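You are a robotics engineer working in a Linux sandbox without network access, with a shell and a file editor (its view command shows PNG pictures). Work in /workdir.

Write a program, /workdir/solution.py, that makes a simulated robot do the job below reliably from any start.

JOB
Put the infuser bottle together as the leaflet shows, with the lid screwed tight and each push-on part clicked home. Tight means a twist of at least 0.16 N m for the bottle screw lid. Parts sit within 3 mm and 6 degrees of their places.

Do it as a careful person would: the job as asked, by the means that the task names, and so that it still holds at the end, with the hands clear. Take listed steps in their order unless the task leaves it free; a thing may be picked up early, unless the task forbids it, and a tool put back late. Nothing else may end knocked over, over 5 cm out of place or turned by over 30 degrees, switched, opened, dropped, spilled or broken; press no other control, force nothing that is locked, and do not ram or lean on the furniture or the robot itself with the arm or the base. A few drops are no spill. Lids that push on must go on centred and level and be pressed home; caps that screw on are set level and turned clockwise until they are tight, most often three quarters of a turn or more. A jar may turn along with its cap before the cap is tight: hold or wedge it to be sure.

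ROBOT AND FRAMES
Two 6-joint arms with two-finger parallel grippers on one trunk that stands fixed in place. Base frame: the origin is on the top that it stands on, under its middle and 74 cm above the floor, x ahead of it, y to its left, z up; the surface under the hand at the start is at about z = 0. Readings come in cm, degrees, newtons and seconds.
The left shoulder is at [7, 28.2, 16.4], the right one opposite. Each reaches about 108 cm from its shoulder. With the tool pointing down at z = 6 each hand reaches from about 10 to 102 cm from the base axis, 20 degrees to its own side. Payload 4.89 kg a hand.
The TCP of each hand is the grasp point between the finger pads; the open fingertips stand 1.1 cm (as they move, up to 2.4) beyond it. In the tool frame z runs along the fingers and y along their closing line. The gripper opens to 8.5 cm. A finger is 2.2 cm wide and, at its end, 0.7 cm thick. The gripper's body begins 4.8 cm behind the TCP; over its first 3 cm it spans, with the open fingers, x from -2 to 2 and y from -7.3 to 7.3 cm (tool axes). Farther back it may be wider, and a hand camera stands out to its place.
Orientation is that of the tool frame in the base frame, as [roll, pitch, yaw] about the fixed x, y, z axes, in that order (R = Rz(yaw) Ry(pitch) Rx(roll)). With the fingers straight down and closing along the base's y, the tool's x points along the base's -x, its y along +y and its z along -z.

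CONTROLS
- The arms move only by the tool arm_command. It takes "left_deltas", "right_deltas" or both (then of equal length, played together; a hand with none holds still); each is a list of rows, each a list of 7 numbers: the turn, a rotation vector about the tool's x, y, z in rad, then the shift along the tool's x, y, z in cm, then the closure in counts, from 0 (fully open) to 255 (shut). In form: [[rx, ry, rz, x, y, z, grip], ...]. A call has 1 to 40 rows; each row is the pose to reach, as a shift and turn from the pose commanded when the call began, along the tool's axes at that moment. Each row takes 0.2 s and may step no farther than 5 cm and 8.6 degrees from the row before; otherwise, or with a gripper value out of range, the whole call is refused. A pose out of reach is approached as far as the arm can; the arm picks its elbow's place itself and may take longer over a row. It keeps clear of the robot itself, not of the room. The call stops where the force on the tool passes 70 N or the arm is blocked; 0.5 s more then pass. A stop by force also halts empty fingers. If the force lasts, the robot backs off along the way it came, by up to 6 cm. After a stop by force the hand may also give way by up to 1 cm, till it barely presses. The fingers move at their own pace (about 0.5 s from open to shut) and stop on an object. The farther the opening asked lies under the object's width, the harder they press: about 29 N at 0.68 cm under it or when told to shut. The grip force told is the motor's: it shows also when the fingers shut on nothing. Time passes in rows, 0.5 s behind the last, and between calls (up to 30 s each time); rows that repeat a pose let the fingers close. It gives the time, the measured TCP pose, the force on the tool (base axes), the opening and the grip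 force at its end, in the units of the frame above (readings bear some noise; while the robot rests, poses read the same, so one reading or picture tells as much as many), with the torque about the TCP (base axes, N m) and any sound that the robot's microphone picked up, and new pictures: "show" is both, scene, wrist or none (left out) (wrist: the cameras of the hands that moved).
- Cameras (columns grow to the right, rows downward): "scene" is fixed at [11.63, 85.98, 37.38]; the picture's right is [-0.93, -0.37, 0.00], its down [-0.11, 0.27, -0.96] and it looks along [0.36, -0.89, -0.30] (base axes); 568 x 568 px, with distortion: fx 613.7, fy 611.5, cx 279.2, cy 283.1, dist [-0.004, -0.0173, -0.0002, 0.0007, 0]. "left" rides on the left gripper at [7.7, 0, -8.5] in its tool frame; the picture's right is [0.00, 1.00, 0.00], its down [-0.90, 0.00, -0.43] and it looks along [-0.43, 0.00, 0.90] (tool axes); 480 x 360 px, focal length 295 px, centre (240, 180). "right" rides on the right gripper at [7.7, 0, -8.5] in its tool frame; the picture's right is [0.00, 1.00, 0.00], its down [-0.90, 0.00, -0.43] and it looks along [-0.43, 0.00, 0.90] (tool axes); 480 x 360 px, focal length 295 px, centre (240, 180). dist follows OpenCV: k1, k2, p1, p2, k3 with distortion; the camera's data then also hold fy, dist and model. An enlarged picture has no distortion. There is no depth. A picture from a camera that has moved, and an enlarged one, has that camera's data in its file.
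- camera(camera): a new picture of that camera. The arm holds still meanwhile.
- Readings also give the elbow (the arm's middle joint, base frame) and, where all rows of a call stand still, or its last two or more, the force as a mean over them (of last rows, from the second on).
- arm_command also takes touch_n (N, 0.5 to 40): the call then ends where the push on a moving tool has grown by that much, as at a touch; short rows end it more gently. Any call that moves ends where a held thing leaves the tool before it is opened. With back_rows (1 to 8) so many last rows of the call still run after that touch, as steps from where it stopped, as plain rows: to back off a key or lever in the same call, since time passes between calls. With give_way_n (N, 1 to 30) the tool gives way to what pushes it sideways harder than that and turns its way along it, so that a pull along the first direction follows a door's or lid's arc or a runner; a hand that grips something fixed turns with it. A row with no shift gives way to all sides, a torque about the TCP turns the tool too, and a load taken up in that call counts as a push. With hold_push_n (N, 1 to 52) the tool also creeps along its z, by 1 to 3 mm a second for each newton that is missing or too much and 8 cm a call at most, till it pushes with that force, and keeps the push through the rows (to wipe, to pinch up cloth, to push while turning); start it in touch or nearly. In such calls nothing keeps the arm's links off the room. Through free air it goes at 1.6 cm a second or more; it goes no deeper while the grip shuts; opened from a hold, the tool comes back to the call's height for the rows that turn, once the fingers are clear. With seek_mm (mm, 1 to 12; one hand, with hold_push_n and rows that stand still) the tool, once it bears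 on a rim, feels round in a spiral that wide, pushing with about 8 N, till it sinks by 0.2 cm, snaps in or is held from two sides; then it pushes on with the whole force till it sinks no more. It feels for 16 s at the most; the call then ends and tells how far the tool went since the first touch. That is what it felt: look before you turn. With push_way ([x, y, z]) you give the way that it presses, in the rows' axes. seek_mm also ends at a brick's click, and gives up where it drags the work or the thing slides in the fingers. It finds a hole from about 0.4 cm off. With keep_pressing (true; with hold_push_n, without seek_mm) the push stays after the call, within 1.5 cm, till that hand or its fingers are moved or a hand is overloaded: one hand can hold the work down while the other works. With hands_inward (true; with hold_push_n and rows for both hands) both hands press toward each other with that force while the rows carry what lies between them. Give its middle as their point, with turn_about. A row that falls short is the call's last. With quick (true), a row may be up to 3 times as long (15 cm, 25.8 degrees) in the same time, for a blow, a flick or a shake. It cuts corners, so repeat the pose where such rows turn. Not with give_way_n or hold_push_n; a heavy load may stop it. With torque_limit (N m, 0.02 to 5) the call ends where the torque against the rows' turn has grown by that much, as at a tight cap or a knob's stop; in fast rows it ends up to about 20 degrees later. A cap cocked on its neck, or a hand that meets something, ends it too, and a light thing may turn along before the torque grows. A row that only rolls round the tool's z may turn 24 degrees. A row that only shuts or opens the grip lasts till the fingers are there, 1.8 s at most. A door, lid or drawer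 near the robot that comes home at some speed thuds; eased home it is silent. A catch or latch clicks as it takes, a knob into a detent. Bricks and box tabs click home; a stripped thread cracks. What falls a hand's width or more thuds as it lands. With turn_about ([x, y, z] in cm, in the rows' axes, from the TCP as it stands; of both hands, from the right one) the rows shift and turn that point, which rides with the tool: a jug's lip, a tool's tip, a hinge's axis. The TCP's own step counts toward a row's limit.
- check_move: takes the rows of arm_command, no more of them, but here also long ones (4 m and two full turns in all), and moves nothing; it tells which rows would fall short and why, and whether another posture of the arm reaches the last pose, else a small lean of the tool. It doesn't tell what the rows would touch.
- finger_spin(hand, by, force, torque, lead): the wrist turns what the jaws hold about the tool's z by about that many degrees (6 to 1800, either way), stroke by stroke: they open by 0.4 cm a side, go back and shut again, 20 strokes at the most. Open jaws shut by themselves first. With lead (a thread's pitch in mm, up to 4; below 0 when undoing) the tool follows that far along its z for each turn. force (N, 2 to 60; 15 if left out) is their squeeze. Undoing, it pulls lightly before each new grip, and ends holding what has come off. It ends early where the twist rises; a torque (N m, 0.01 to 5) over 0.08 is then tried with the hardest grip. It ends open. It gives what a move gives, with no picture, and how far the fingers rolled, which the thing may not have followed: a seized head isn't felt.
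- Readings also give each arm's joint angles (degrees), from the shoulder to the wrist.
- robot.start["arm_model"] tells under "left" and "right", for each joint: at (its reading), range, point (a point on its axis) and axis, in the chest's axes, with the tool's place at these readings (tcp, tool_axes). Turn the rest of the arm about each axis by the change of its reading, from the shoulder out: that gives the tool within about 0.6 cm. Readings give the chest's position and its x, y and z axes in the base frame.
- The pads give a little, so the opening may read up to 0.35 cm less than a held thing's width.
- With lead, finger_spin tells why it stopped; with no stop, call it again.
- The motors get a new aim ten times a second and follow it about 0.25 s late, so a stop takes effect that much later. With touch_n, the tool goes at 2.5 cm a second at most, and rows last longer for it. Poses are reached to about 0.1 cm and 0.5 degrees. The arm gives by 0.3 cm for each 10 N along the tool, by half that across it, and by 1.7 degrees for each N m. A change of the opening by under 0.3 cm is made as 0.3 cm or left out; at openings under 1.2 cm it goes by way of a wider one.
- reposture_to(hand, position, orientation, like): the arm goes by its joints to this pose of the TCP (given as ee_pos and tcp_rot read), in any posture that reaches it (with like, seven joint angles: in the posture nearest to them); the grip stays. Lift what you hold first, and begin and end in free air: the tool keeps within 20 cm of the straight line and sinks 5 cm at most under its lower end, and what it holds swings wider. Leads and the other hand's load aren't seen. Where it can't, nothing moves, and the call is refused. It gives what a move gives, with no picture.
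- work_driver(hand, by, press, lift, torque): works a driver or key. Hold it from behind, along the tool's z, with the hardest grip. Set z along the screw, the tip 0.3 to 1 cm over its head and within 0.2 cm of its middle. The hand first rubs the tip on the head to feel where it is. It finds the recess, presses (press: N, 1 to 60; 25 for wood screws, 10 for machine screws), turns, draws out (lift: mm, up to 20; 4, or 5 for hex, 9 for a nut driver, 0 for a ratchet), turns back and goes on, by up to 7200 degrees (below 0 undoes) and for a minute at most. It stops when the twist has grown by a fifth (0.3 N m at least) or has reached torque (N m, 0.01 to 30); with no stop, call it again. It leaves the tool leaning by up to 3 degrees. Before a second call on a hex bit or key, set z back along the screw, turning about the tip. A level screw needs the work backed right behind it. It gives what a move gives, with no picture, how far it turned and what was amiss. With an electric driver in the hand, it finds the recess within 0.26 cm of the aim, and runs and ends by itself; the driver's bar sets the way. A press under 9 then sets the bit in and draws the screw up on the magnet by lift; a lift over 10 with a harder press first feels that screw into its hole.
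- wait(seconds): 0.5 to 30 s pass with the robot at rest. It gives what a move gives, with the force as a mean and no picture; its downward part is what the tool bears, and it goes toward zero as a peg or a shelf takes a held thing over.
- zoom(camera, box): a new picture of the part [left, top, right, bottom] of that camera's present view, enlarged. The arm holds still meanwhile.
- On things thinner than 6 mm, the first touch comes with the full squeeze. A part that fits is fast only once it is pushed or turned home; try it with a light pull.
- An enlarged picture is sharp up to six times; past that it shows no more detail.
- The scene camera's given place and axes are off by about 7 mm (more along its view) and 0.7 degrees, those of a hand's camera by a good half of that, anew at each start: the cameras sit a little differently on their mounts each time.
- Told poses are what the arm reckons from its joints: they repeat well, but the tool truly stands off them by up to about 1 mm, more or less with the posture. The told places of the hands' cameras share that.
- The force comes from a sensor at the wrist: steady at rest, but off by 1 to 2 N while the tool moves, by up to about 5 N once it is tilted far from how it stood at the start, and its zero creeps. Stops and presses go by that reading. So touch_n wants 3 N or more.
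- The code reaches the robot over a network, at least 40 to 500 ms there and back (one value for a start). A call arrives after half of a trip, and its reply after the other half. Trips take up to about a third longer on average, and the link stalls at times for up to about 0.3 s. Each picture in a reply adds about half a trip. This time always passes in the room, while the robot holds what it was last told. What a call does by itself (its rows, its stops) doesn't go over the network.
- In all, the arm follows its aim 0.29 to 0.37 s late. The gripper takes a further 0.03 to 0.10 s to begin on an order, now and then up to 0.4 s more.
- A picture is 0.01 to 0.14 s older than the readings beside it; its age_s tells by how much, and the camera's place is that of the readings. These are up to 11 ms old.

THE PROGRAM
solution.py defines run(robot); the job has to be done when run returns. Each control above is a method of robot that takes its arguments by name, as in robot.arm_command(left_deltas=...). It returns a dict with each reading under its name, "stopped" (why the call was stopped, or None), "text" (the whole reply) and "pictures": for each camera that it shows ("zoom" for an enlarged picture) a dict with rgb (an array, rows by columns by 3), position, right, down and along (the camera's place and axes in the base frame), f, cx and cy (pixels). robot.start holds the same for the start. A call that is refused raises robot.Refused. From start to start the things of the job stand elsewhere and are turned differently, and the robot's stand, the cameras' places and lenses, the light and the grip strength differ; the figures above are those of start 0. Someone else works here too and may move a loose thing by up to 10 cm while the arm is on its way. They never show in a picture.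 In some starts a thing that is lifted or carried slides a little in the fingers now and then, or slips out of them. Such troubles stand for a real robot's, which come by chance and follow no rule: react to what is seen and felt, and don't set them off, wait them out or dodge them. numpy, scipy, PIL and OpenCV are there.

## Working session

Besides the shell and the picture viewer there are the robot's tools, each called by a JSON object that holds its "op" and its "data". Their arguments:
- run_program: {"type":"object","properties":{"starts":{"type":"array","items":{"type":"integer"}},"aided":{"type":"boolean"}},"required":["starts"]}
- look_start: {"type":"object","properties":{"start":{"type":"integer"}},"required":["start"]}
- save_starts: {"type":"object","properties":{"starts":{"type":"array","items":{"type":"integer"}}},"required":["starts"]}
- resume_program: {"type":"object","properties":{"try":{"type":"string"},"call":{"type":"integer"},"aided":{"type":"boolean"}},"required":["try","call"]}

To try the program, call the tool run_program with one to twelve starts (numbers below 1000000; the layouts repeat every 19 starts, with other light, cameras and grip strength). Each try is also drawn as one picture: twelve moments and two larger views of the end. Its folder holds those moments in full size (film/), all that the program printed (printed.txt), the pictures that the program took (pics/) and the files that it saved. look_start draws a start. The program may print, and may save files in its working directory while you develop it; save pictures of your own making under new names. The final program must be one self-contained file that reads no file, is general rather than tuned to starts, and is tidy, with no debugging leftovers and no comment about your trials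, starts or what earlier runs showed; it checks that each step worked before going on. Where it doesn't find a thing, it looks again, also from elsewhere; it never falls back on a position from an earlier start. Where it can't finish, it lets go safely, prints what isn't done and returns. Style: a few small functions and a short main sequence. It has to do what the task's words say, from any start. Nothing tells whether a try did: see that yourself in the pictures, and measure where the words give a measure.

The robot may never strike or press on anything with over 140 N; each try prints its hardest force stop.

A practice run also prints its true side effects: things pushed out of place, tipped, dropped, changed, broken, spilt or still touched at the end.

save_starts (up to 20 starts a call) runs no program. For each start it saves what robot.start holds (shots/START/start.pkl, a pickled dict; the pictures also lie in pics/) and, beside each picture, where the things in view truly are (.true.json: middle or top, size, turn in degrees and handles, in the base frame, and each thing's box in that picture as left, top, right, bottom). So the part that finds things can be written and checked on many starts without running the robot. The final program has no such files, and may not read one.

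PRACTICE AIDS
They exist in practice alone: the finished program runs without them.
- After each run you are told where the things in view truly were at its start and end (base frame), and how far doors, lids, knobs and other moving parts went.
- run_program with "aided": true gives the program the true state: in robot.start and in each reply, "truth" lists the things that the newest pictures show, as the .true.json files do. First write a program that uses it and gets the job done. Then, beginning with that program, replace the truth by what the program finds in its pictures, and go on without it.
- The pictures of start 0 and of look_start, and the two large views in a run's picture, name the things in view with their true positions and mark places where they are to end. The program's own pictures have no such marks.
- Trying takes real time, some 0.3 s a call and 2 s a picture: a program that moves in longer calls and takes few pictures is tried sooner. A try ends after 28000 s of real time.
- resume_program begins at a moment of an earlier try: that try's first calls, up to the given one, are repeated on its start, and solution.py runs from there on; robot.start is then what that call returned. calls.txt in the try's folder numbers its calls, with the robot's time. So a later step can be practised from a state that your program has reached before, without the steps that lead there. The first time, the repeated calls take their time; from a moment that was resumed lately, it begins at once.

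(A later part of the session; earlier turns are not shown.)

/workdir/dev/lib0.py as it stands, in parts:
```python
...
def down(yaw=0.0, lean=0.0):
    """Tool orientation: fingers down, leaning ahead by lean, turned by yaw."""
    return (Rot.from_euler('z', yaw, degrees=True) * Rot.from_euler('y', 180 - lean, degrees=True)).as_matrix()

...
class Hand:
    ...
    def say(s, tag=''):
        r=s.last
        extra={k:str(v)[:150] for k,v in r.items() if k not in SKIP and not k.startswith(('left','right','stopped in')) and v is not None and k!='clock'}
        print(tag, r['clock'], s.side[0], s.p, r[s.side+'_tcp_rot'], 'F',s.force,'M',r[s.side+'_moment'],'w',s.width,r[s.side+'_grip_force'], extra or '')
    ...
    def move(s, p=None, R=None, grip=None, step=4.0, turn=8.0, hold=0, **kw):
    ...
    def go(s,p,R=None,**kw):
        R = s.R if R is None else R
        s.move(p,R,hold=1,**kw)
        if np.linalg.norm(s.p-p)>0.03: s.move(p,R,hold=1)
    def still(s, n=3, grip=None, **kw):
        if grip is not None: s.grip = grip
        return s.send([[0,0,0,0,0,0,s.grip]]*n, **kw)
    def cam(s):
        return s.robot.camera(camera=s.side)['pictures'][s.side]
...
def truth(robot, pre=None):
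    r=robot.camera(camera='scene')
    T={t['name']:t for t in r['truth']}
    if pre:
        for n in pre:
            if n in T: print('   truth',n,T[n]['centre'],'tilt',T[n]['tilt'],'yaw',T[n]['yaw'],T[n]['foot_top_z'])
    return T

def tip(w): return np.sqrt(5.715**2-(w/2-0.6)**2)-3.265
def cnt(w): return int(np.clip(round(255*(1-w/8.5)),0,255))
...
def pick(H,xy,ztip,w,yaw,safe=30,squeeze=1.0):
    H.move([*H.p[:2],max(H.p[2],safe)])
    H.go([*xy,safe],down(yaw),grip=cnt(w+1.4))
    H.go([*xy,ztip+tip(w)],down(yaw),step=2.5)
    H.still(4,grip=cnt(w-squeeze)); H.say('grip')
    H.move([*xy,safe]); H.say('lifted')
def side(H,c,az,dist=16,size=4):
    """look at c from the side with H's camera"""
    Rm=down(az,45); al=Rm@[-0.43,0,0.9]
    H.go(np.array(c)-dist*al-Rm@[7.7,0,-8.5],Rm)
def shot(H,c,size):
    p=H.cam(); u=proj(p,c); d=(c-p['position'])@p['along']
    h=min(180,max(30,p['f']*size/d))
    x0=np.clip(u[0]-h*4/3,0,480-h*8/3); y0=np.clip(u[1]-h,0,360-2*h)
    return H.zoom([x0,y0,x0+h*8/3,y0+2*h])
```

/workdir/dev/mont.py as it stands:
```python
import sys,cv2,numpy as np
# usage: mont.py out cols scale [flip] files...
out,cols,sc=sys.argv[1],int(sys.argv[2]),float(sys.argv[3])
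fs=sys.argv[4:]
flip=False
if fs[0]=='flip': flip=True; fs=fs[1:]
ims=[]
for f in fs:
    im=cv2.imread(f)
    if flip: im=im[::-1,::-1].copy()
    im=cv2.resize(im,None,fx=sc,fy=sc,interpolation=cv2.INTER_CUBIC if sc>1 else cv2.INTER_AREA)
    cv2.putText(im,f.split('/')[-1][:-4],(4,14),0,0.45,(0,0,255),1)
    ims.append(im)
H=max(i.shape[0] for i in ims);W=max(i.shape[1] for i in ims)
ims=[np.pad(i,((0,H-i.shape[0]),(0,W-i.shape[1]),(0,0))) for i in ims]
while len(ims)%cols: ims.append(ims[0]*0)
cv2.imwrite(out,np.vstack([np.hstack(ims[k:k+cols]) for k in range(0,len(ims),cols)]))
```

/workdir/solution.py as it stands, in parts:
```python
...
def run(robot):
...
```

View /workdir/tmp/a.png

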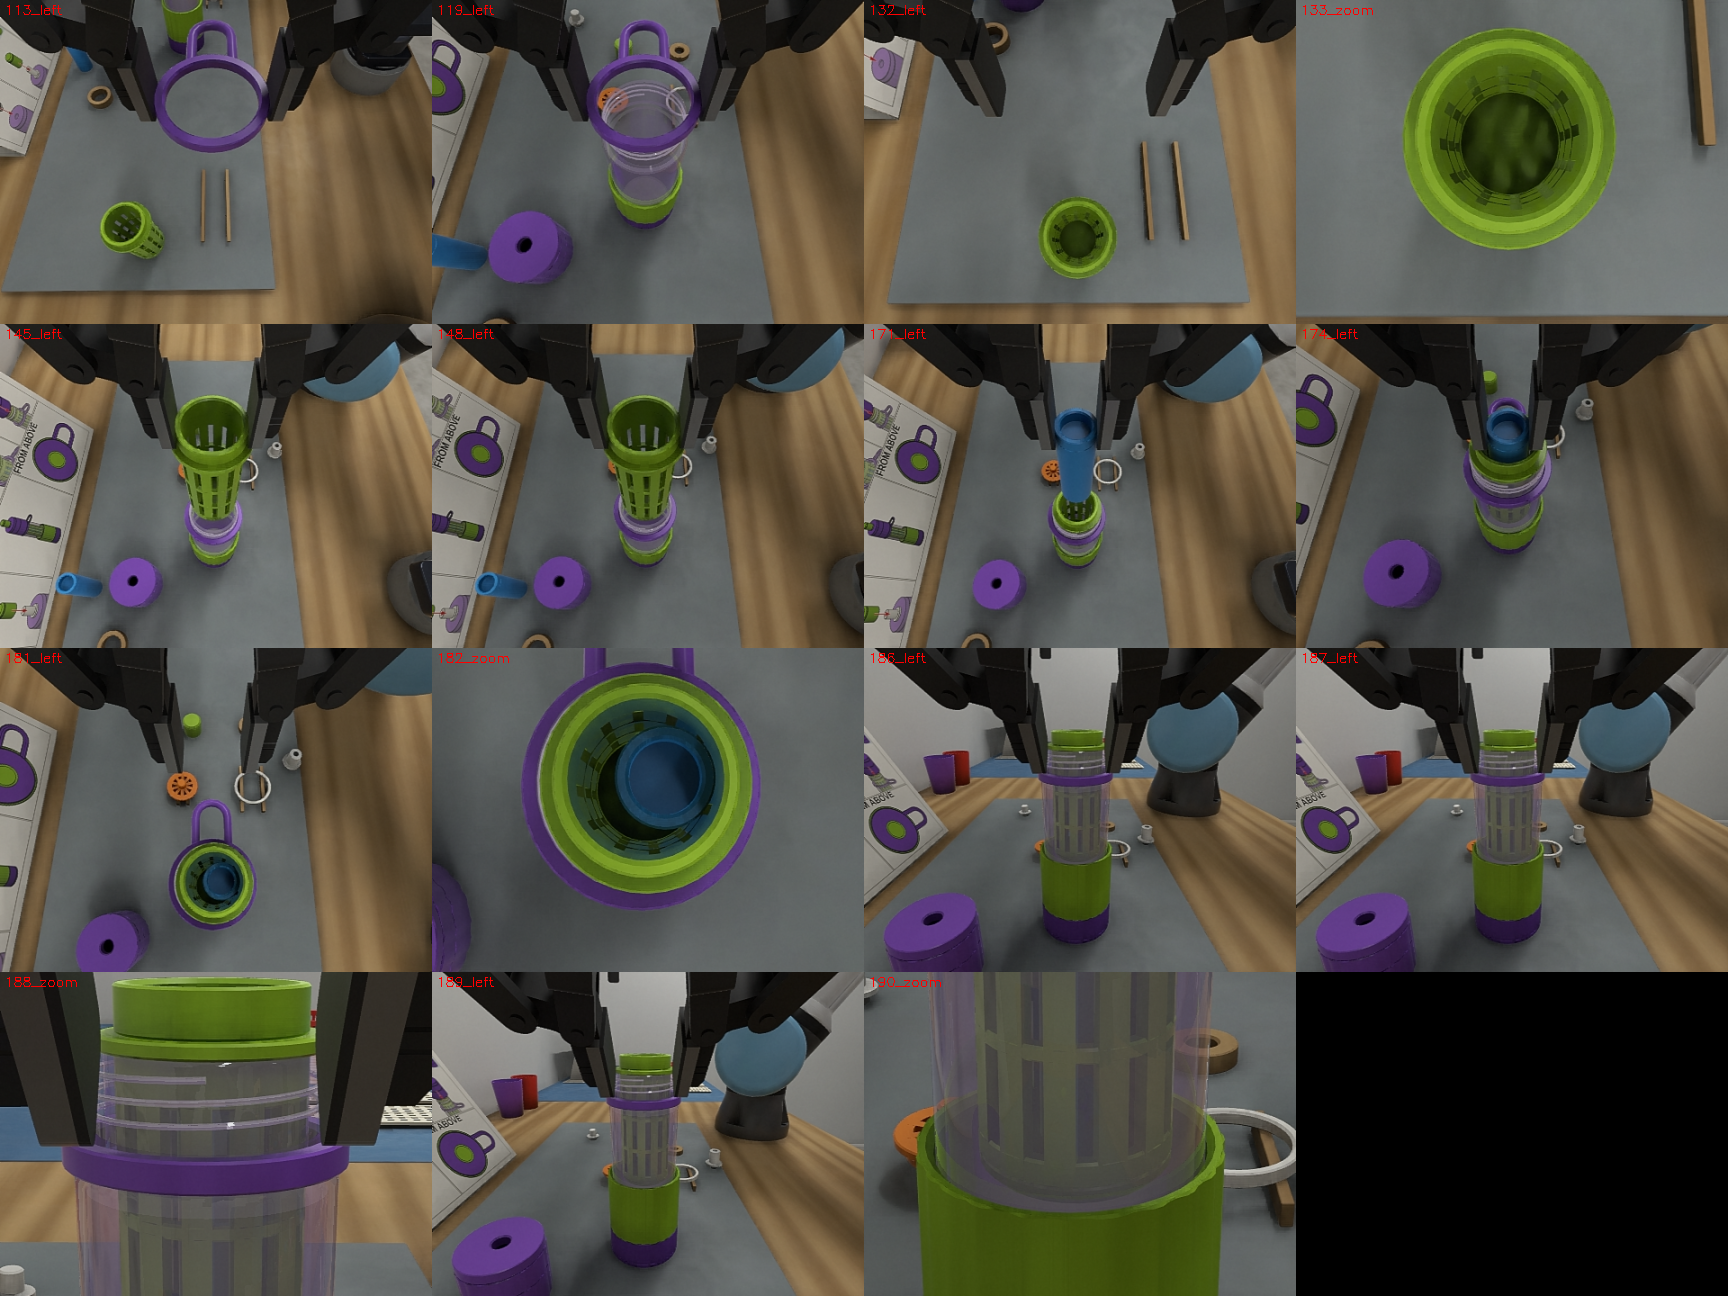

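```bash
cd /workdir
grep -n "" runs/010_start10/calls.txt | sed -n 125,150p | tr '\n' ';'
```

```text
125:125 161.7 s camera;126:126 170.1 s arm_command;127:127 170.2 s camera;128:128 172.6 s arm_command;129:129 172.6 s camera;130:130 175.0 s arm_command;131:131 175.1 s camera;132:132 177.4 s arm_command;133:133 177.5 s camera;134:134 179.9 s arm_command;135:135 181.2 s arm_command;136:136 181.3 s camera;137:137 182.2 s arm_command;138:138 184.3 s arm_command;139:139 185.4 s arm_command;140:140 187.9 s arm_command;141:141 189.0 s arm_command;142:142 190.7 s arm_command;143:143 192.4 s arm_command;144:144 194.5 s arm_command;145:145 195.6 s arm_command;146:146 195.7 s camera;147:147 198.6 s arm_command;148:148 199.7 s arm_command;149:149 199.8 s camera;150:150 199.9 s camera;
```

```bash
cd /workdir; cat dev/lib0.py > solution.py; cat >> solution.py <<'EOF'
def run(robot):
    L, R = Hand(robot,'left'), Hand(robot,'right')
    T=truth(robot,['infuser basket'])
    B=np.array([28.77,-6.35])
    for w in (0.0,1.2):
        L.go([*B,21],down(-90),grip=cnt(w))
        L.move([*B,17.5],step=0.15,touch_n=4); L.say(f'into basket w={w}: tip z %.2f'%(L.p[2]-tip(w)))
        L.move([*B,22])
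    T=truth(robot,['infuser basket'])
    pick(L,[44.7,-0.6],8.25,2.2,-45,safe=30)
    L.go([*B,30],down(-90))
    L.go([*B,17.6+tip(2.2)],down(-90),step=1); L.say()
    truth(robot,['ice stick','infuser basket'])
    for w in (1.9,2.3):
        L.still(3,grip=cnt(w)); L.say('open'); truth(robot,['ice stick','infuser basket'])
    L.still(3,grip=cnt(3));L.move([*L.p[:2],30]); truth(robot,['ice stick','infuser basket'])
EOF
```

```text
(no output)
```

{"op": "resume_program", "data": {"try": "runs/010_start10", "call": 136, "aided": true}}

```text
start 10: the program ran to its end; ended at 219 s after 27 calls; force stops 0; side effects: none; picture: runs/011_start10/film.png
truly, at the start (base frame, cm): grip sleeve middle [32.0, 10.9, 3.4], turned -156.0 degrees; carry loop middle [24.0, 22.2, 2.0], turned -90.0 degrees; infuser basket middle [31.8, 26.9, 5.8], turned -99.0 degrees; ice stick middle [44.7, -0.6, 4.8], turned 112.0 degrees; seal ring middle [24.0, -18.0, 2.0], turned -90.0 degrees; bottle body middle [41.0, 15.0, 8.4], turned -90.0 degrees; ice stick stopper middle [38.6, -33.2, 1.9], turned -101.0 degrees; strainer middle [32.5, -18.0, 2.6], turned -90.0 degrees; bottle screw lid middle [38.4, -1.1, 3.3], turned 70.0 degrees; drinking spout middle [18.8, -21.6, 2.3], turned 60.0 degrees; spout cap middle [31.5, -26.7, 2.1], turned 47.0 degrees; bottle leaflet middle [59.8, -6.0, 13.3], turned -90.0 degrees; purple stock tumbler middle [63.0, -52.5, 4.5], turned 90.0 degrees; red stock tumbler middle [62.5, -61.0, 4.5], turned 90.0 degrees; bottle work board middle [32.5, -6.0, 1.1], turned -90.0 degrees; yellow stock tumbler middle [63.5, 40.5, 4.5], turned 90.0 degrees
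truly, at the end (base frame, cm): grip sleeve middle [28.8, -6.3, 5.8], turned -162.0 degrees; carry loop middle [28.8, -7.8, 14.4], turned -89.0 degrees; infuser basket middle [28.8, -6.3, 12.7], turned -100.0 degrees; ice stick middle [28.7, -6.4, 12.1], turned 70.0 degrees; seal ring middle [24.0, -18.0, 2.0], turned -90.0 degrees; bottle body middle [28.8, -6.3, 8.8], turned -90.0 degrees; ice stick stopper middle [38.6, -33.2, 1.9], turned -101.0 degrees; strainer middle [32.5, -18.0, 2.6], turned -90.0 degrees; bottle screw lid middle [38.4, -1.1, 3.3], turned 70.0 degrees; drinking spout middle [18.8, -21.6, 2.3], turned 60.0 degrees; spout cap middle [31.5, -26.7, 2.1], turned 47.0 degrees; bottle boot middle [28.8, -6.3, 2.1], turned -90.0 degrees; bottle work board middle [32.5, -6.0, 1.1], turned -90.0 degrees; bottle leaflet middle [59.8, -6.0, 13.3], turned -90.0 degrees; purple stock tumbler middle [63.0, -52.5, 4.5], turned 90.0 degrees; red stock tumbler middle [62.5, -61.0, 4.5], turned 90.0 degrees
   truth infuser basket [28.8, -6.3, 12.7] tilt 0 yaw -100.0 [7.8, 17.5]
into basket w=0.0: tip z 15.07 188.3 l [28.73 -6.36 17.49] [179.9, 0.0, 90.2] F [-0.2  0.2  0.2] M [-0.02, -0.04, 0.02] w 0.0 22.5 
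into basket w=1.2: tip z 17.46 194.3 l [28.77 -6.42 19.91] [-179.7, 0.0, 90.2] F [-0.5  0.   1.1] M [0.0, -0.06, 0.01] w 1.2 0.0 {'stopped': "stopped in row 11 (left hand): the force on the tool changed by as much as was asked; the commanded pose now lies on the row's line, as far along as t"}
   truth infuser basket [28.8, -6.3, 12.7] tilt 0 yaw -100.0 [7.8, 17.5]
grip 205.1 l [44.73 -0.52 10.68] [-179.9, -0.3, 135.2] F [-0.1  0.1  0.3] M [-0.02, -0.03, 0.01] w 2.16 24.4 
lifted 206.8 l [44.66 -0.53 30.03] [-179.8, -0.3, 135.3] F [-0.2  0.3 -0.6] M [-0.04, -0.05, 0.01] w 2.16 24.2 
 212.9 l [28.78 -6.32 20.05] [179.7, -0.1, 89.9] F [-0.4  0.  -0.1] M [0.0, -0.07, 0.01] w 2.16 24.0 
   truth ice stick [28.8, -6.4, 14.1] tilt 0 yaw 67.0 [10.3, 18.0]
   truth infuser basket [28.8, -6.3, 12.7] tilt 0 yaw -100.0 [7.8, 17.5]
open 214.3 l [28.8  -6.32 20.04] [-179.8, -0.1, 89.9] F [-0.1  0.  -0.1] M [0.01, -0.03, 0.02] w 2.16 9.9 
   truth ice stick [28.8, -6.4, 14.1] tilt 1 yaw 67.0 [10.3, 18.0]
   truth infuser basket [28.8, -6.3, 12.7] tilt 0 yaw -100.0 [7.8, 17.5]
open 216.4 l [28.8  -6.32 20.04] [-179.8, -0.1, 89.9] F [ 0.1 -0.1  0. ] M [0.03, 0.0, 0.02] w 2.31 0.2 
   truth ice stick [28.7, -6.4, 12.1] tilt 0 yaw 70.0 [8.2, 15.9]
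   truth infuser basket [28.8, -6.3, 12.7] tilt 0 yaw -100.0 [7.8, 17.5]
   truth ice stick [28.7, -6.4, 12.1] tilt 0 yaw 70.0 [8.2, 15.9]
   truth infuser basket [28.8, -6.3, 12.7] tilt 0 yaw -100.0 [7.8, 17.5]
```

```bash
cd /workdir; cat >> dev/lib0.py <<'EOF'
def top(H,c,yaw,size=3,h=14):
    Rm=down(yaw,-8); H.go(np.array(c)+[0,0,h]-Rm@[7.7,0,-8.5],Rm); return shot(H,np.array(c),size)
def press(H,robot,names,forces=(8,14,20,26)):
    for F in forces:
        H.still(8,hold_push_n=F); H.say(f'push{F} tip %.2f'%(H.p[2]-tip(H.width)))
        if H.last.get('heard'): break
    truth(robot,names)
EOF
cat dev/lib0.py > solution.py; cat >> solution.py <<'EOF'
def run(robot):
    L, R = Hand(robot,'left'), Hand(robot,'right')
    B=np.array([28.77,-6.35])
    L.move([30,16,30]); side(L,[*B,16],-90,22)
    C=np.array([*B,17.5])
    pick(R,[38.6,-33.2],2.55,1.2,45,safe=26)
    R.go([28.72,-6.4,26],down(45)); R.cam()
    R.go([28.72,-6.4,17.6+tip(1.2)],down(45),step=0.6); R.say(); R.cam()
    truth(robot,['ice stick','ice stick stopper'])
    for w in (0.95,1.35):
        R.still(3,grip=cnt(w)); R.say('open')
    truth(robot,['ice stick','ice stick stopper'])
    R.move(R.p+[0,0,2]); R.still(3,grip=255)
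    R.move([28.72,-6.4,18.5],step=0.15,touch_n=3); R.say('touch tip %.2f'%(R.p[2]-tip(0)))
    press(R,robot,['ice stick','ice stick stopper'])
    R.move([*B,26]); top(R,C,45)
    pick(R,[32.5,-18],2.75,1.0,45,safe=26)
    R.go([*B,26],down(45)); R.cam()
    R.go([*B,21.5],down(45)); 
    R.move([*B,19],step=0.15,touch_n=3); R.say('touch tip %.2f'%(R.p[2]-tip(1)))
    truth(robot,['strainer']); shot(L,C,2.5)
    press(R,robot,['strainer'],(8,14,20)); shot(L,C,2.5)
    R.still(3,grip=cnt(2)); R.move([*B,26]); truth(robot,['strainer','infuser basket']); shot(L,C,2.5)
    off=(down(90)@[0,1.9,0])[:2]
    pick(R,np.array([24,-18])+(down(0)@[0,1.9,0])[:2],1.85,0.6,0,safe=26); R.cam(); truth(robot,['seal ring'])
    R.go([*(B+off),26],down(90)); R.cam()
    R.go([*(B+off),21.5],down(90)); R.cam(); shot(L,C,2.5);truth(robot,['seal ring'])
EOF
```

```text
(no output)
```

{"op": "resume_program", "data": {"try": "runs/011_start10", "call": 163, "aided": true}}

```text
start 10: the program ran to its end; ended at 315 s after 76 calls; force stops 0; side effects: bt seal is still touched; picture: runs/012_start10/film.png
truly, at the start (base frame, cm): grip sleeve middle [32.0, 10.9, 3.4], turned -156.0 degrees; carry loop middle [24.0, 22.2, 2.0], turned -90.0 degrees; infuser basket middle [31.8, 26.9, 5.8], turned -99.0 degrees; ice stick middle [44.7, -0.6, 4.8], turned 112.0 degrees; seal ring middle [24.0, -18.0, 2.0], turned -90.0 degrees; bottle body middle [41.0, 15.0, 8.4], turned -90.0 degrees; ice stick stopper middle [38.6, -33.2, 1.9], turned -101.0 degrees; strainer middle [32.5, -18.0, 2.6], turned -90.0 degrees; bottle screw lid middle [38.4, -1.1, 3.3], turned 70.0 degrees; drinking spout middle [18.8, -21.6, 2.3], turned 60.0 degrees; spout cap middle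 [31.5, -26.7, 2.1], turned 47.0 degrees; bottle leaflet middle [59.8, -6.0, 13.3], turned -90.0 degrees; purple stock tumbler middle [63.0, -52.5, 4.5], turned 90.0 degrees; red stock tumbler middle [62.5, -61.0, 4.5], turned 90.0 degrees; bottle work board middle [32.5, -6.0, 1.1], turned -90.0 degrees; yellow stock tumbler middle [63.5, 40.5, 4.5], turned 90.0 degrees
truly, at the end (base frame, cm): grip sleeve middle [28.9, -6.2, 5.8], turned -162.0 degrees; carry loop middle [29.0, -7.7, 14.4], turned -89.0 degrees; infuser basket middle [28.9, -6.2, 12.7], turned -99.0 degrees; ice stick middle [28.9, -6.3, 12.1], turned 70.0 degrees; seal ring middle [28.8, -6.3, 19.3], turned 1.0 degrees; bottle body middle [28.9, -6.2, 8.8], turned -90.0 degrees; ice stick stopper middle [38.7, -33.3, 1.9], turned -101.0 degrees; strainer middle [28.9, -6.2, 17.9], turned -90.0 degrees; bottle screw lid middle [38.4, -1.1, 3.3], turned 70.0 degrees; drinking spout middle [18.8, -21.6, 2.3], turned 60.0 degrees; bottle boot middle [28.9, -6.2, 2.1], turned -90.0 degrees; bottle work board middle [32.5, -6.0, 1.1], turned -90.0 degrees; bottle leaflet middle [59.8, -6.0, 13.3], turned -90.0 degrees
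.68 -6.35 20.08] [179.7, 0.1, -135.1] F [-0.4  0.1  0.2] M [-0.01, -0.06, 0.01] w 1.32 0.1 
   truth ice stick [28.7, -6.4, 12.1] tilt 0 yaw 70.0 [8.2, 15.9]
   truth ice stick stopper [38.7, -33.3, 1.9] tilt 0 yaw -101.0 [0.9, 2.9]
touch tip 16.15 253.8 r [28.69 -6.35 18.57] [179.7, 0.1, -135.1] F [-0.8 -0.2  0.3] M [0.04, -0.11, 0.0] w 0.0 21.3 
push8 tip 15.86 256.1 r [28.81 -6.37 18.28] [179.7, 0.2, -135.1] F [-1.2 -0.1  7.9] M [-0.02, -0.06, 0.0] w 0.0 17.8 
push14 tip 15.86 258.4 r [28.81 -6.32 18.28] [179.7, 0.2, -135.1] F [-1.6 -0.3 13.1] M [-0.09, -0.07, -0.01] w 0.0 18.2 
push20 tip 15.84 260.7 r [28.81 -6.31 18.26] [179.7, 0.4, -135.1] F [-1.2 -0.2 19.6] M [-0.08, -0.05, -0.01] w 0.0 17.9 
push26 tip 15.82 263.0 r [28.86 -6.25 18.24] [179.7, 0.4, -135.1] F [-1.9 -0.5 25.2] M [-0.09, -0.07, 0.0] w 0.0 18.2 
   truth ice stick [28.9, -6.3, 12.0] tilt 0 yaw 70.0 [8.2, 15.9]
   truth ice stick stopper [38.7, -33.3, 1.9] tilt 0 yaw -101.0 [0.9, 2.9]
grip 276.2 r [ 32.47 -18.02   5.18] [179.7, -0.2, -135.1] F [-0.7  0.2 -0.2] M [-0.03, -0.11, 0.01] w 0.99 27.8 
lifted 278.1 r [ 32.44 -18.04  26.06] [179.7, -0.2, -135.1] F [-0.4  0.6 -0.5] M [-0.08, -0.05, -0.01] w 0.99 27.8 
touch tip 18.19 284.7 r [28.78 -6.31 20.64] [-179.9, -0.4, -134.6] F [-0.6  0.4  0.5] M [-0.03, -0.08, 0.01] w 0.99 27.9 {'stopped': "stopped in row 9 (right hand): the force on the tool changed by as much as was asked; the commanded pose now lies on the row's line, as far along as t"}
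   truth strainer [28.8, -6.3, 18.0] tilt 1 yaw -90.0 [17.1, 18.9]
push8 tip 18.16 287.4 r [28.82 -6.28 20.61] [-179.9, -0.2, -134.6] F [-0.9  0.8  7.3] M [-0.15, -0.06, 0.01] w 0.99 27.8 
push14 tip 18.14 289.7 r [28.83 -6.29 20.59] [-179.9, -0.1, -134.6] F [-0.7  0.3 14.3] M [-0.07, -0.03, 0.0] w 0.99 27.4 
push20 tip 18.01 292.0 r [28.88 -6.29 20.46] [-179.8, 0.1, -134.6] F [-0.7  0.2 19.1] M [-0.07, -0.04, 0.01] w 0.99 27.8 {'heard': 'snap'}
   truth strainer [28.9, -6.2, 17.9] tilt 0 yaw -90.0 [17.0, 18.7]
   truth strainer [28.9, -6.2, 17.9] tilt 0 yaw -90.0 [17.0, 18.7]
   truth infuser basket [28.9, -6.2, 12.7] tilt 0 yaw -99.0 [7.8, 17.5]
grip 305.4 r [ 23.94 -16.02   4.24] [179.8, 0.3, -179.6] F [-1.3  0.  -0.4] M [0.02, -0.19, 0.0] w 0.69 27.7 
lifted 307.3 r [ 24.   -16.07  26.02] [179.8, 0.2, -179.6] F [-0.5  0.2 -0.4] M [0.0, -0.07, -0.01] w 0.69 27.3 
   truth seal ring [24.0, -18.0, 23.9] tilt 2 yaw -89.0 [23.6, 24.3]
   truth seal ring [28.8, -6.3, 19.3] tilt 2 yaw 1.0 [19.0, 19.7]
```

```bash
cd /workdir; head -14 runs/012_start10/printed.txt | cut -c1-200; python3 dev/mont.py tmp/a.png 4 0.9 flip $(ls runs/012_start10/pics/*{right,zoom}.png | grep -v 000_ | sort | tail -13); tail -1 runs/012_start10/calls.txt
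```

```text
grip 232.9 r [ 38.75 -33.16   5.26] [179.8, -0.3, -134.6] F [-0.6  0.3 -0.5] M [-0.01, -0.11, 0.01] w 0.24 0.0 {'stopped': 'stopped in row 4 (right hand): the held thing left the tool; the commanded p
lifted 234.8 r [ 38.56 -33.21  26.  ] [179.9, -0.3, -134.6] F [-1.  -0.4 -0.8] M [0.07, -0.14, 0.0] w 0.24 0.0 
 242.7 r [28.68 -6.36 20.  ] [179.7, 0.1, -135.1] F [-0.6  0.4  0.3] M [-0.05, -0.1, 0.01] w 0.24 0.0 
   truth ice stick [28.7, -6.4, 12.1] tilt 0 yaw 70.0 [8.2, 15.9]
   truth ice stick stopper [38.7, -33.3, 1.9] tilt 0 yaw -101.0 [0.9, 2.9]
open 244.5 r [28.68 -6.36 20.  ] [179.7, 0.1, -135.1] F [-0.3  0.3  0.3] M [-0.04, -0.06, 0.01] w 1.05 0.0 
open 245.8 r [28.68 -6.35 20.08] [179.7, 0.1, -135.1] F [-0.4  0.1  0.2] M [-0.01, -0.06, 0.01] w 1.32 0.1 
   truth ice stick [28.7, -6.4, 12.1] tilt 0 yaw 70.0 [8.2, 15.9]
   truth ice stick stopper [38.7, -33.3, 1.9] tilt 0 yaw -101.0 [0.9, 2.9]
touch tip 16.15 253.8 r [28.69 -6.35 18.57] [179.7, 0.1, -135.1] F [-0.8 -0.2  0.3] M [0.04, -0.11, 0.0] w 0.0 21.3 
push8 tip 15.86 256.1 r [28.81 -6.37 18.28] [179.7, 0.2, -135.1] F [-1.2 -0.1  7.9] M [-0.02, -0.06, 0.0] w 0.0 17.8 
push14 tip 15.86 258.4 r [28.81 -6.32 18.28] [179.7, 0.2, -135.1] F [-1.6 -0.3 13.1] M [-0.09, -0.07, -0.01] w 0.0 18.2 
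push20 tip 15.84 260.7 r [28.81 -6.31 18.26] [179.7, 0.4, -135.1] F [-1.2 -0.2 19.6] M [-0.08, -0.05, -0.01] w 0.0 17.9 
push26 tip 15.82 263.0 r [28.86 -6.25 18.24] [179.7, 0.4, -135.1] F [-1.9 -0.5 25.2] M [-0.09, -0.07, 0.0] w 0.0 18.2 
239 315.0 s camera
```

View /workdir/tmp/a.png

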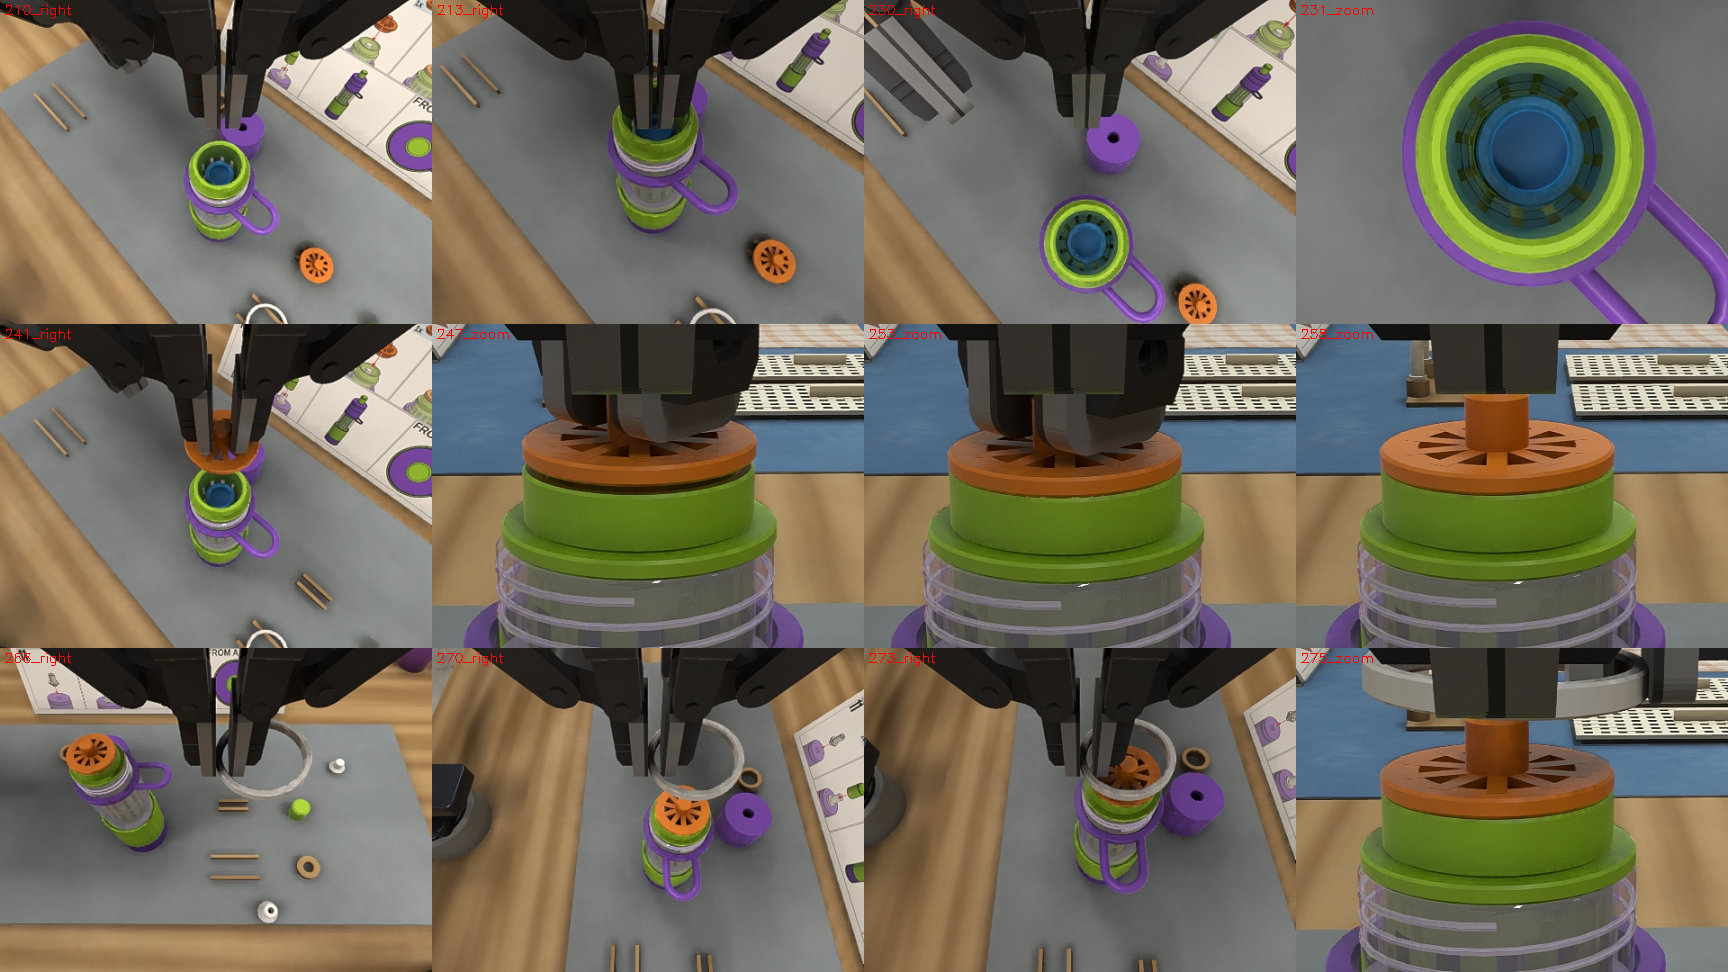

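```bash
cd /workdir; cat dev/lib0.py > solution.py; cat >> solution.py <<'EOF'
def run(robot):
    L, R = Hand(robot,'left'), Hand(robot,'right')
    B=np.array([28.88,-6.22]); C=np.array([*B,17.5])
    side(L,[*B,15],-90,22); L.still(2,grip=0)
    R.grip=255
    off=(down(90)@[0,1.9,0])[:2]
    R.go([*(B+off),21.5],down(90)); shot(L,C,2.5)
    R.move([*(B+off),19.5],step=0.15,touch_n=3); R.say('touch tip %.2f'%(R.p[2]-tip(.6))); shot(L,C,2.5);truth(robot,['seal ring'])
    R.move(R.p+[0,0,0.05])
    R.still(3,grip=cnt(1.0)); R.say('open'); shot(L,C,2.5);truth(robot,['seal ring'])
    R.move(R.p+[0,0,2]); shot(L,C,2.5);truth(robot,['seal ring'])
    R.go([*B,22],down(90),grip=cnt(3.9))
    R.move([*B,18.5],step=0.15,touch_n=3); R.say('touch tip %.2f'%(R.p[2]-tip(R.width))); shot(L,C,2.5)
    press(R,robot,['seal ring'],(8,14,20,26))
    R.move([*B,26]); shot(L,C,2.5)
    # holder
    L.move([*(B+[0,18]),24]); 
    pick(R,[38.4,-1.1],3.2,5.6,60,safe=28)
    R.go([*B,28],down(90)); R.cam()
    Rm=down(-90,90)
    L.go([*(B+[0,12]),20],Rm); L.go([*(B+[0,12]),11.2],Rm); L.say('holder'); L.cam()
EOF
```

```text
(no output)
```

{"op": "resume_program", "data": {"try": "runs/012_start10", "call": 239, "aided": true}}

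```text
start 10: the program ran to its end; ended at 367 s after 48 calls; force stops 0; side effects: bt lid is still touched; picture: runs/013_start10/film.png
truly, at the start (base frame, cm): grip sleeve middle [32.0, 10.9, 3.4], turned -156.0 degrees; carry loop middle [24.0, 22.2, 2.0], turned -90.0 degrees; infuser basket middle [31.8, 26.9, 5.8], turned -99.0 degrees; ice stick middle [44.7, -0.6, 4.8], turned 112.0 degrees; seal ring middle [24.0, -18.0, 2.0], turned -90.0 degrees; bottle body middle [41.0, 15.0, 8.4], turned -90.0 degrees; ice stick stopper middle [38.6, -33.2, 1.9], turned -101.0 degrees; strainer middle [32.5, -18.0, 2.6], turned -90.0 degrees; bottle screw lid middle [38.4, -1.1, 3.3], turned 70.0 degrees; drinking spout middle [18.8, -21.6, 2.3], turned 60.0 degrees; spout cap middle [31.5, -26.7, 2.1], turned 47.0 degrees; bottle leaflet middle [59.8, -6.0, 13.3], turned -90.0 degrees; purple stock tumbler middle [63.0, -52.5, 4.5], turned 90.0 degrees; red stock tumbler middle [62.5, -61.0, 4.5], turned 90.0 degrees; bottle work board middle [32.5, -6.0, 1.1], turned -90.0 degrees; yellow stock tumbler middle [63.5, 40.5, 4.5], turned 90.0 degrees
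truly, at the end (base frame, cm): grip sleeve middle [29.2, -6.1, 5.8], turned -162.0 degrees; carry loop middle [29.2, -7.6, 14.4], turned -89.0 degrees; infuser basket middle [29.1, -6.1, 12.7], turned -100.0 degrees; ice stick middle [29.1, -6.2, 12.1], turned 69.0 degrees; seal ring middle [28.5, -6.1, 17.7], turned -3.0 degrees; bottle body middle [29.2, -6.1, 8.8], turned -90.0 degrees; ice stick stopper middle [38.7, -33.3, 1.9], turned -101.0 degrees; strainer middle [29.1, -6.1, 17.9], turned -80.0 degrees; bottle screw lid middle [28.9, -6.3, 25.9], turned 100.0 degrees; drinking spout middle [18.8, -21.6, 2.3], turned 60.0 degrees; bottle boot middle [29.2, -6.1, 2.1], turned -90.0 degrees; bottle work board middle [32.5, -6.0, 1.1], turned -90.0 degrees; bottle leaflet middle [59.8, -6.0, 13.3], turned -90.0 degrees
touch tip 17.83 324.3 r [27.   -6.21 20.27] [179.7, 0.2, -89.8] F [-1.1  0.4  0.7] M [-0.07, -0.13, 0.01] w 0.63 27.1 {'stopped': "stopped in row 11 (right hand): the force on the tool changed by as much as was asked; the commanded pose now lies on the row's line, as far along as "}
   truth seal ring [28.9, -6.2, 18.1] tilt 2 yaw -2.0 [17.8, 18.5]
open 327.1 r [26.99 -6.21 20.32] [179.7, 0.2, -89.9] F [-0.8 -0.6  0. ] M [0.09, -0.08, 0.0] w 0.99 0.0 
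   truth seal ring [29.0, -6.2, 17.7] tilt 22 yaw -1.0 [16.5, 19.0]
   truth seal ring [28.9, -6.2, 17.7] tilt 23 yaw -1.0 [16.5, 19.0]
touch tip 17.25 334.5 r [28.91 -6.22 19.54] [-179.9, -0.3, -89.8] F [-1.1  0.1  0.1] M [-0.01, -0.16, 0.01] w 3.87 0.0 {'stopped': "stopped in row 19 (right hand): the force on the tool changed by as much as was asked; the commanded pose now lies on the row's line, as far along as "}
push8 tip 17.08 337.0 r [28.89 -6.18 19.36] [179.9, -0.1, -89.8] F [-2.1  0.   7.3] M [0.04, -0.02, 0.01] w 3.96 0.9 
push14 tip 17.02 339.3 r [28.93 -6.16 19.29] [179.7, -0.1, -89.8] F [-3.1 -0.3 13.3] M [0.01, 0.12, 0.02] w 4.08 3.4 
push20 tip 16.96 341.6 r [28.92 -6.12 19.21] [179.7, 0.0, -89.8] F [-3.5 -0.4 19.5] M [0.0, 0.2, 0.01] w 4.2 7.1 
push26 tip 16.89 343.9 r [28.95 -6.12 19.11] [179.7, 0.4, -89.8] F [-3.7 -0.5 26.7] M [-0.01, 0.45, 0.02] w 4.41 11.6 
   truth seal ring [28.7, -6.1, 17.7] tilt 27 yaw -2.0 [16.4, 19.0]
grip 356.7 r [38.41 -1.1   5.28] [180.0, -0.2, -120.2] F [-1.3 -0.6 -0.1] M [0.09, -0.18, 0.01] w 5.52 27.0 
lifted 358.6 r [38.43 -1.22 28.03] [180.0, -0.2, -120.2] F [-0.7 -0.1 -0.1] M [0.03, -0.13, -0.02] w 5.52 27.2 
holder 367.1 l [28.87  5.78 11.19] [-130.1, 89.6, 139.7] F [1.4 0.4 2.3] M [0.32, 0.01, -0.18] w 8.52 0.1
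```

```bash
cd /workdir; python3 dev/mont.py tmp/a.png 4 0.8 flip $( (ls runs/013_start10/pics/*zoom.png | tail -6; ls runs/013_start10/pics/*right.png | tail -1;  ls runs/013_start10/pics/*left.png | tail -1) ); tail -1 runs/013_start10/calls.txt
```

```text
287 367.2 s camera
```

View /workdir/tmp/a.png

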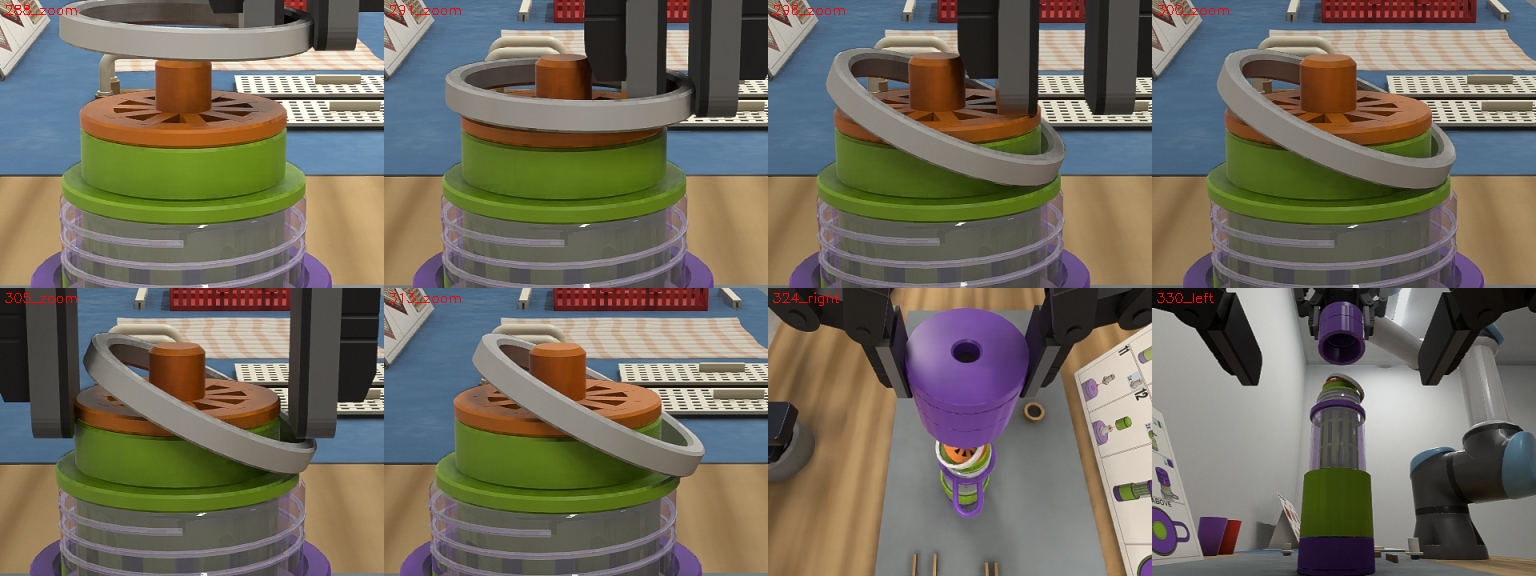

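```bash
cd /workdir; sed -n 212,228p runs/012_start10/calls.txt | tr '\n' ';'; cat dev/lib0.py > solution.py; cat >> solution.py <<'EOF'
def run(robot):
    L, R = Hand(robot,'left'), Hand(robot,'right')
    B=np.array([28.88,-6.22]); C=np.array([*B,17.5])
    side(L,[*B,15],-90,22); L.still(2,grip=0)
    R.go([24,-18,26],down(90),grip=cnt(5.4))
    for w in (4.35,4.25,4.15,4.0,3.8):
        R.go([24,-18,1.75+tip(4.3)],down(90),grip=cnt(5.4),step=3)
        R.still(4,grip=cnt(w)); R.say(f'w {w}')
        R.move(R.p+[0,0,2],step=0.5); R.say(); T=truth(robot,['seal ring']); shot(R,np.array([24,-18,4]),3)
        if T['seal ring']['centre'][2]>3: break
    R.move([24,-18,24],step=2); R.go([*B,24],down(90),step=2); R.say(); truth(robot,['seal ring','infuser basket'])
    R.go([*B,18.2+tip(4.3)],down(90),step=1); shot(L,C,2.5);truth(robot,['seal ring'])
    R.move([*B,16.6+tip(4.3)],step=0.1,touch_n=3); R.say('touch tip %.2f'%(R.p[2]-tip(4.3))); shot(L,C,2.5);truth(robot,['seal ring','infuser basket'])
    R.still(3,grip=cnt(5.2)); R.move(R.p+[0,0,3]); shot(L,C,2.5);truth(robot,['seal ring','infuser basket'])
EOF
```

```text
212 289.7 s arm_command;213 292.0 s arm_command;214 292.1 s camera;215 292.2 s camera;216 292.3 s zoom;217 294.3 s arm_command;218 295.4 s arm_command;219 295.5 s camera;220 295.6 s camera;221 295.8 s zoom;222 296.7 s arm_command;223 298.8 s arm_command;224 299.9 s arm_command;225 302.6 s arm_command;226 303.7 s arm_command;227 305.4 s arm_command;228 307.3 s arm_command;
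```

{"op": "resume_program", "data": {"try": "runs/012_start10", "call": 221, "aided": true}}

```text
start 10: the program ran to its end; ended at 326 s after 30 calls; force stops 0; side effects: none; picture: runs/014_start10/film.png
truly, at the start (base frame, cm): grip sleeve middle [32.0, 10.9, 3.4], turned -156.0 degrees; carry loop middle [24.0, 22.2, 2.0], turned -90.0 degrees; infuser basket middle [31.8, 26.9, 5.8], turned -99.0 degrees; ice stick middle [44.7, -0.6, 4.8], turned 112.0 degrees; seal ring middle [24.0, -18.0, 2.0], turned -90.0 degrees; bottle body middle [41.0, 15.0, 8.4], turned -90.0 degrees; ice stick stopper middle [38.6, -33.2, 1.9], turned -101.0 degrees; strainer middle [32.5, -18.0, 2.6], turned -90.0 degrees; bottle screw lid middle [38.4, -1.1, 3.3], turned 70.0 degrees; drinking spout middle [18.8, -21.6, 2.3], turned 60.0 degrees; spout cap middle [31.5, -26.7, 2.1], turned 47.0 degrees; bottle leaflet middle [59.8, -6.0, 13.3], turned -90.0 degrees; purple stock tumbler middle [63.0, -52.5, 4.5], turned 90.0 degrees; red stock tumbler middle [62.5, -61.0, 4.5], turned 90.0 degrees; bottle work board middle [32.5, -6.0, 1.1], turned -90.0 degrees; yellow stock tumbler middle [63.5, 40.5, 4.5], turned 90.0 degrees
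truly, at the end (base frame, cm): grip sleeve middle [28.9, -6.2, 5.8], turned -162.0 degrees; carry loop middle [29.0, -7.7, 14.4], turned -89.0 degrees; infuser basket middle [28.9, -6.2, 12.7], turned -99.0 degrees; ice stick middle [28.9, -6.3, 12.1], turned 70.0 degrees; seal ring middle [23.9, -18.0, 2.0], turned -90.0 degrees; bottle body middle [28.9, -6.2, 8.8], turned -90.0 degrees; ice stick stopper middle [38.7, -33.3, 1.9], turned -101.0 degrees; strainer middle [28.9, -6.2, 17.9], turned -90.0 degrees; bottle screw lid middle [38.4, -1.1, 3.3], turned 70.0 degrees; drinking spout middle [18.8, -21.6, 2.3], turned 60.0 degrees; bottle boot middle [28.9, -6.2, 2.1], turned -90.0 degrees; bottle work board middle [32.5, -6.0, 1.1], turned -90.0 degrees; bottle leaflet middle [59.8, -6.0, 13.3], turned -90.0 degrees
w 4.35 308.0 r [ 24.07 -17.97   3.95] [179.8, 0.1, -89.6] F [-0.6 -0.1  0.3] M [0.03, -0.08, 0.01] w 4.41 1.0 
 309.5 r [ 24.02 -17.99   5.97] [179.8, 0.1, -89.6] F [-0.3 -0.2 -0.2] M [0.05, -0.05, -0.01] w 4.41 0.9 
   truth seal ring [24.0, -18.0, 4.0] tilt 0 yaw -90.0 [3.7, 4.2]
 316.0 r [28.94 -6.26 24.07] [-180.0, 0.0, -90.2] F [-0.4 -0.2 -0.2] M [0.04, -0.05, 0.0] w 4.35 0.0 
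   truth seal ring [23.9, -18.0, 2.0] tilt 0 yaw -90.0 [1.7, 2.2]
   truth infuser basket [28.9, -6.2, 12.7] tilt 0 yaw -99.0 [7.8, 17.5]
   truth seal ring [23.9, -18.0, 2.0] tilt 0 yaw -90.0 [1.7, 2.2]
touch tip 16.59 323.2 r [28.85 -6.29 18.83] [179.9, 0.0, -90.2] F [-0.5  0.5  0. ] M [-0.06, -0.08, 0.01] w 4.35 0.0 
   truth seal ring [23.9, -18.0, 2.0] tilt 0 yaw -90.0 [1.7, 2.2]
   truth infuser basket [28.9, -6.2, 12.7] tilt 0 yaw -99.0 [7.8, 17.5]
   truth seal ring [23.9, -18.0, 2.0] tilt 0 yaw -90.0 [1.7, 2.2]
   truth infuser basket [28.9, -6.2, 12.7] tilt 0 yaw -99.0 [7.8, 17.5]
```

```bash
cd /workdir; head -8 runs/014_start10/printed.txt | cut -c1-150;  python3 dev/mont.py tmp/a.png 4 0.8 flip $(ls runs/014_start10/pics/*zoom.png | tail -8); tail -1 runs/014_start10/calls.txt
```

```text
w 4.35 308.0 r [ 24.07 -17.97   3.95] [179.8, 0.1, -89.6] F [-0.6 -0.1  0.3] M [0.03, -0.08, 0.01] w 4.41 1.0 
 309.5 r [ 24.02 -17.99   5.97] [179.8, 0.1, -89.6] F [-0.3 -0.2 -0.2] M [0.05, -0.05, -0.01] w 4.41 0.9 
   truth seal ring [24.0, -18.0, 4.0] tilt 0 yaw -90.0 [3.7, 4.2]
 316.0 r [28.94 -6.26 24.07] [-180.0, 0.0, -90.2] F [-0.4 -0.2 -0.2] M [0.04, -0.05, 0.0] w 4.35 0.0 
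   truth seal ring [23.9, -18.0, 2.0] tilt 0 yaw -90.0 [1.7, 2.2]
   truth infuser basket [28.9, -6.2, 12.7] tilt 0 yaw -99.0 [7.8, 17.5]
   truth seal ring [23.9, -18.0, 2.0] tilt 0 yaw -90.0 [1.7, 2.2]
touch tip 16.59 323.2 r [28.85 -6.29 18.83] [179.9, 0.0, -90.2] F [-0.5  0.5  0. ] M [-0.06, -0.08, 0.01] w 4.35 0.0 
251 326.3 s camera
```

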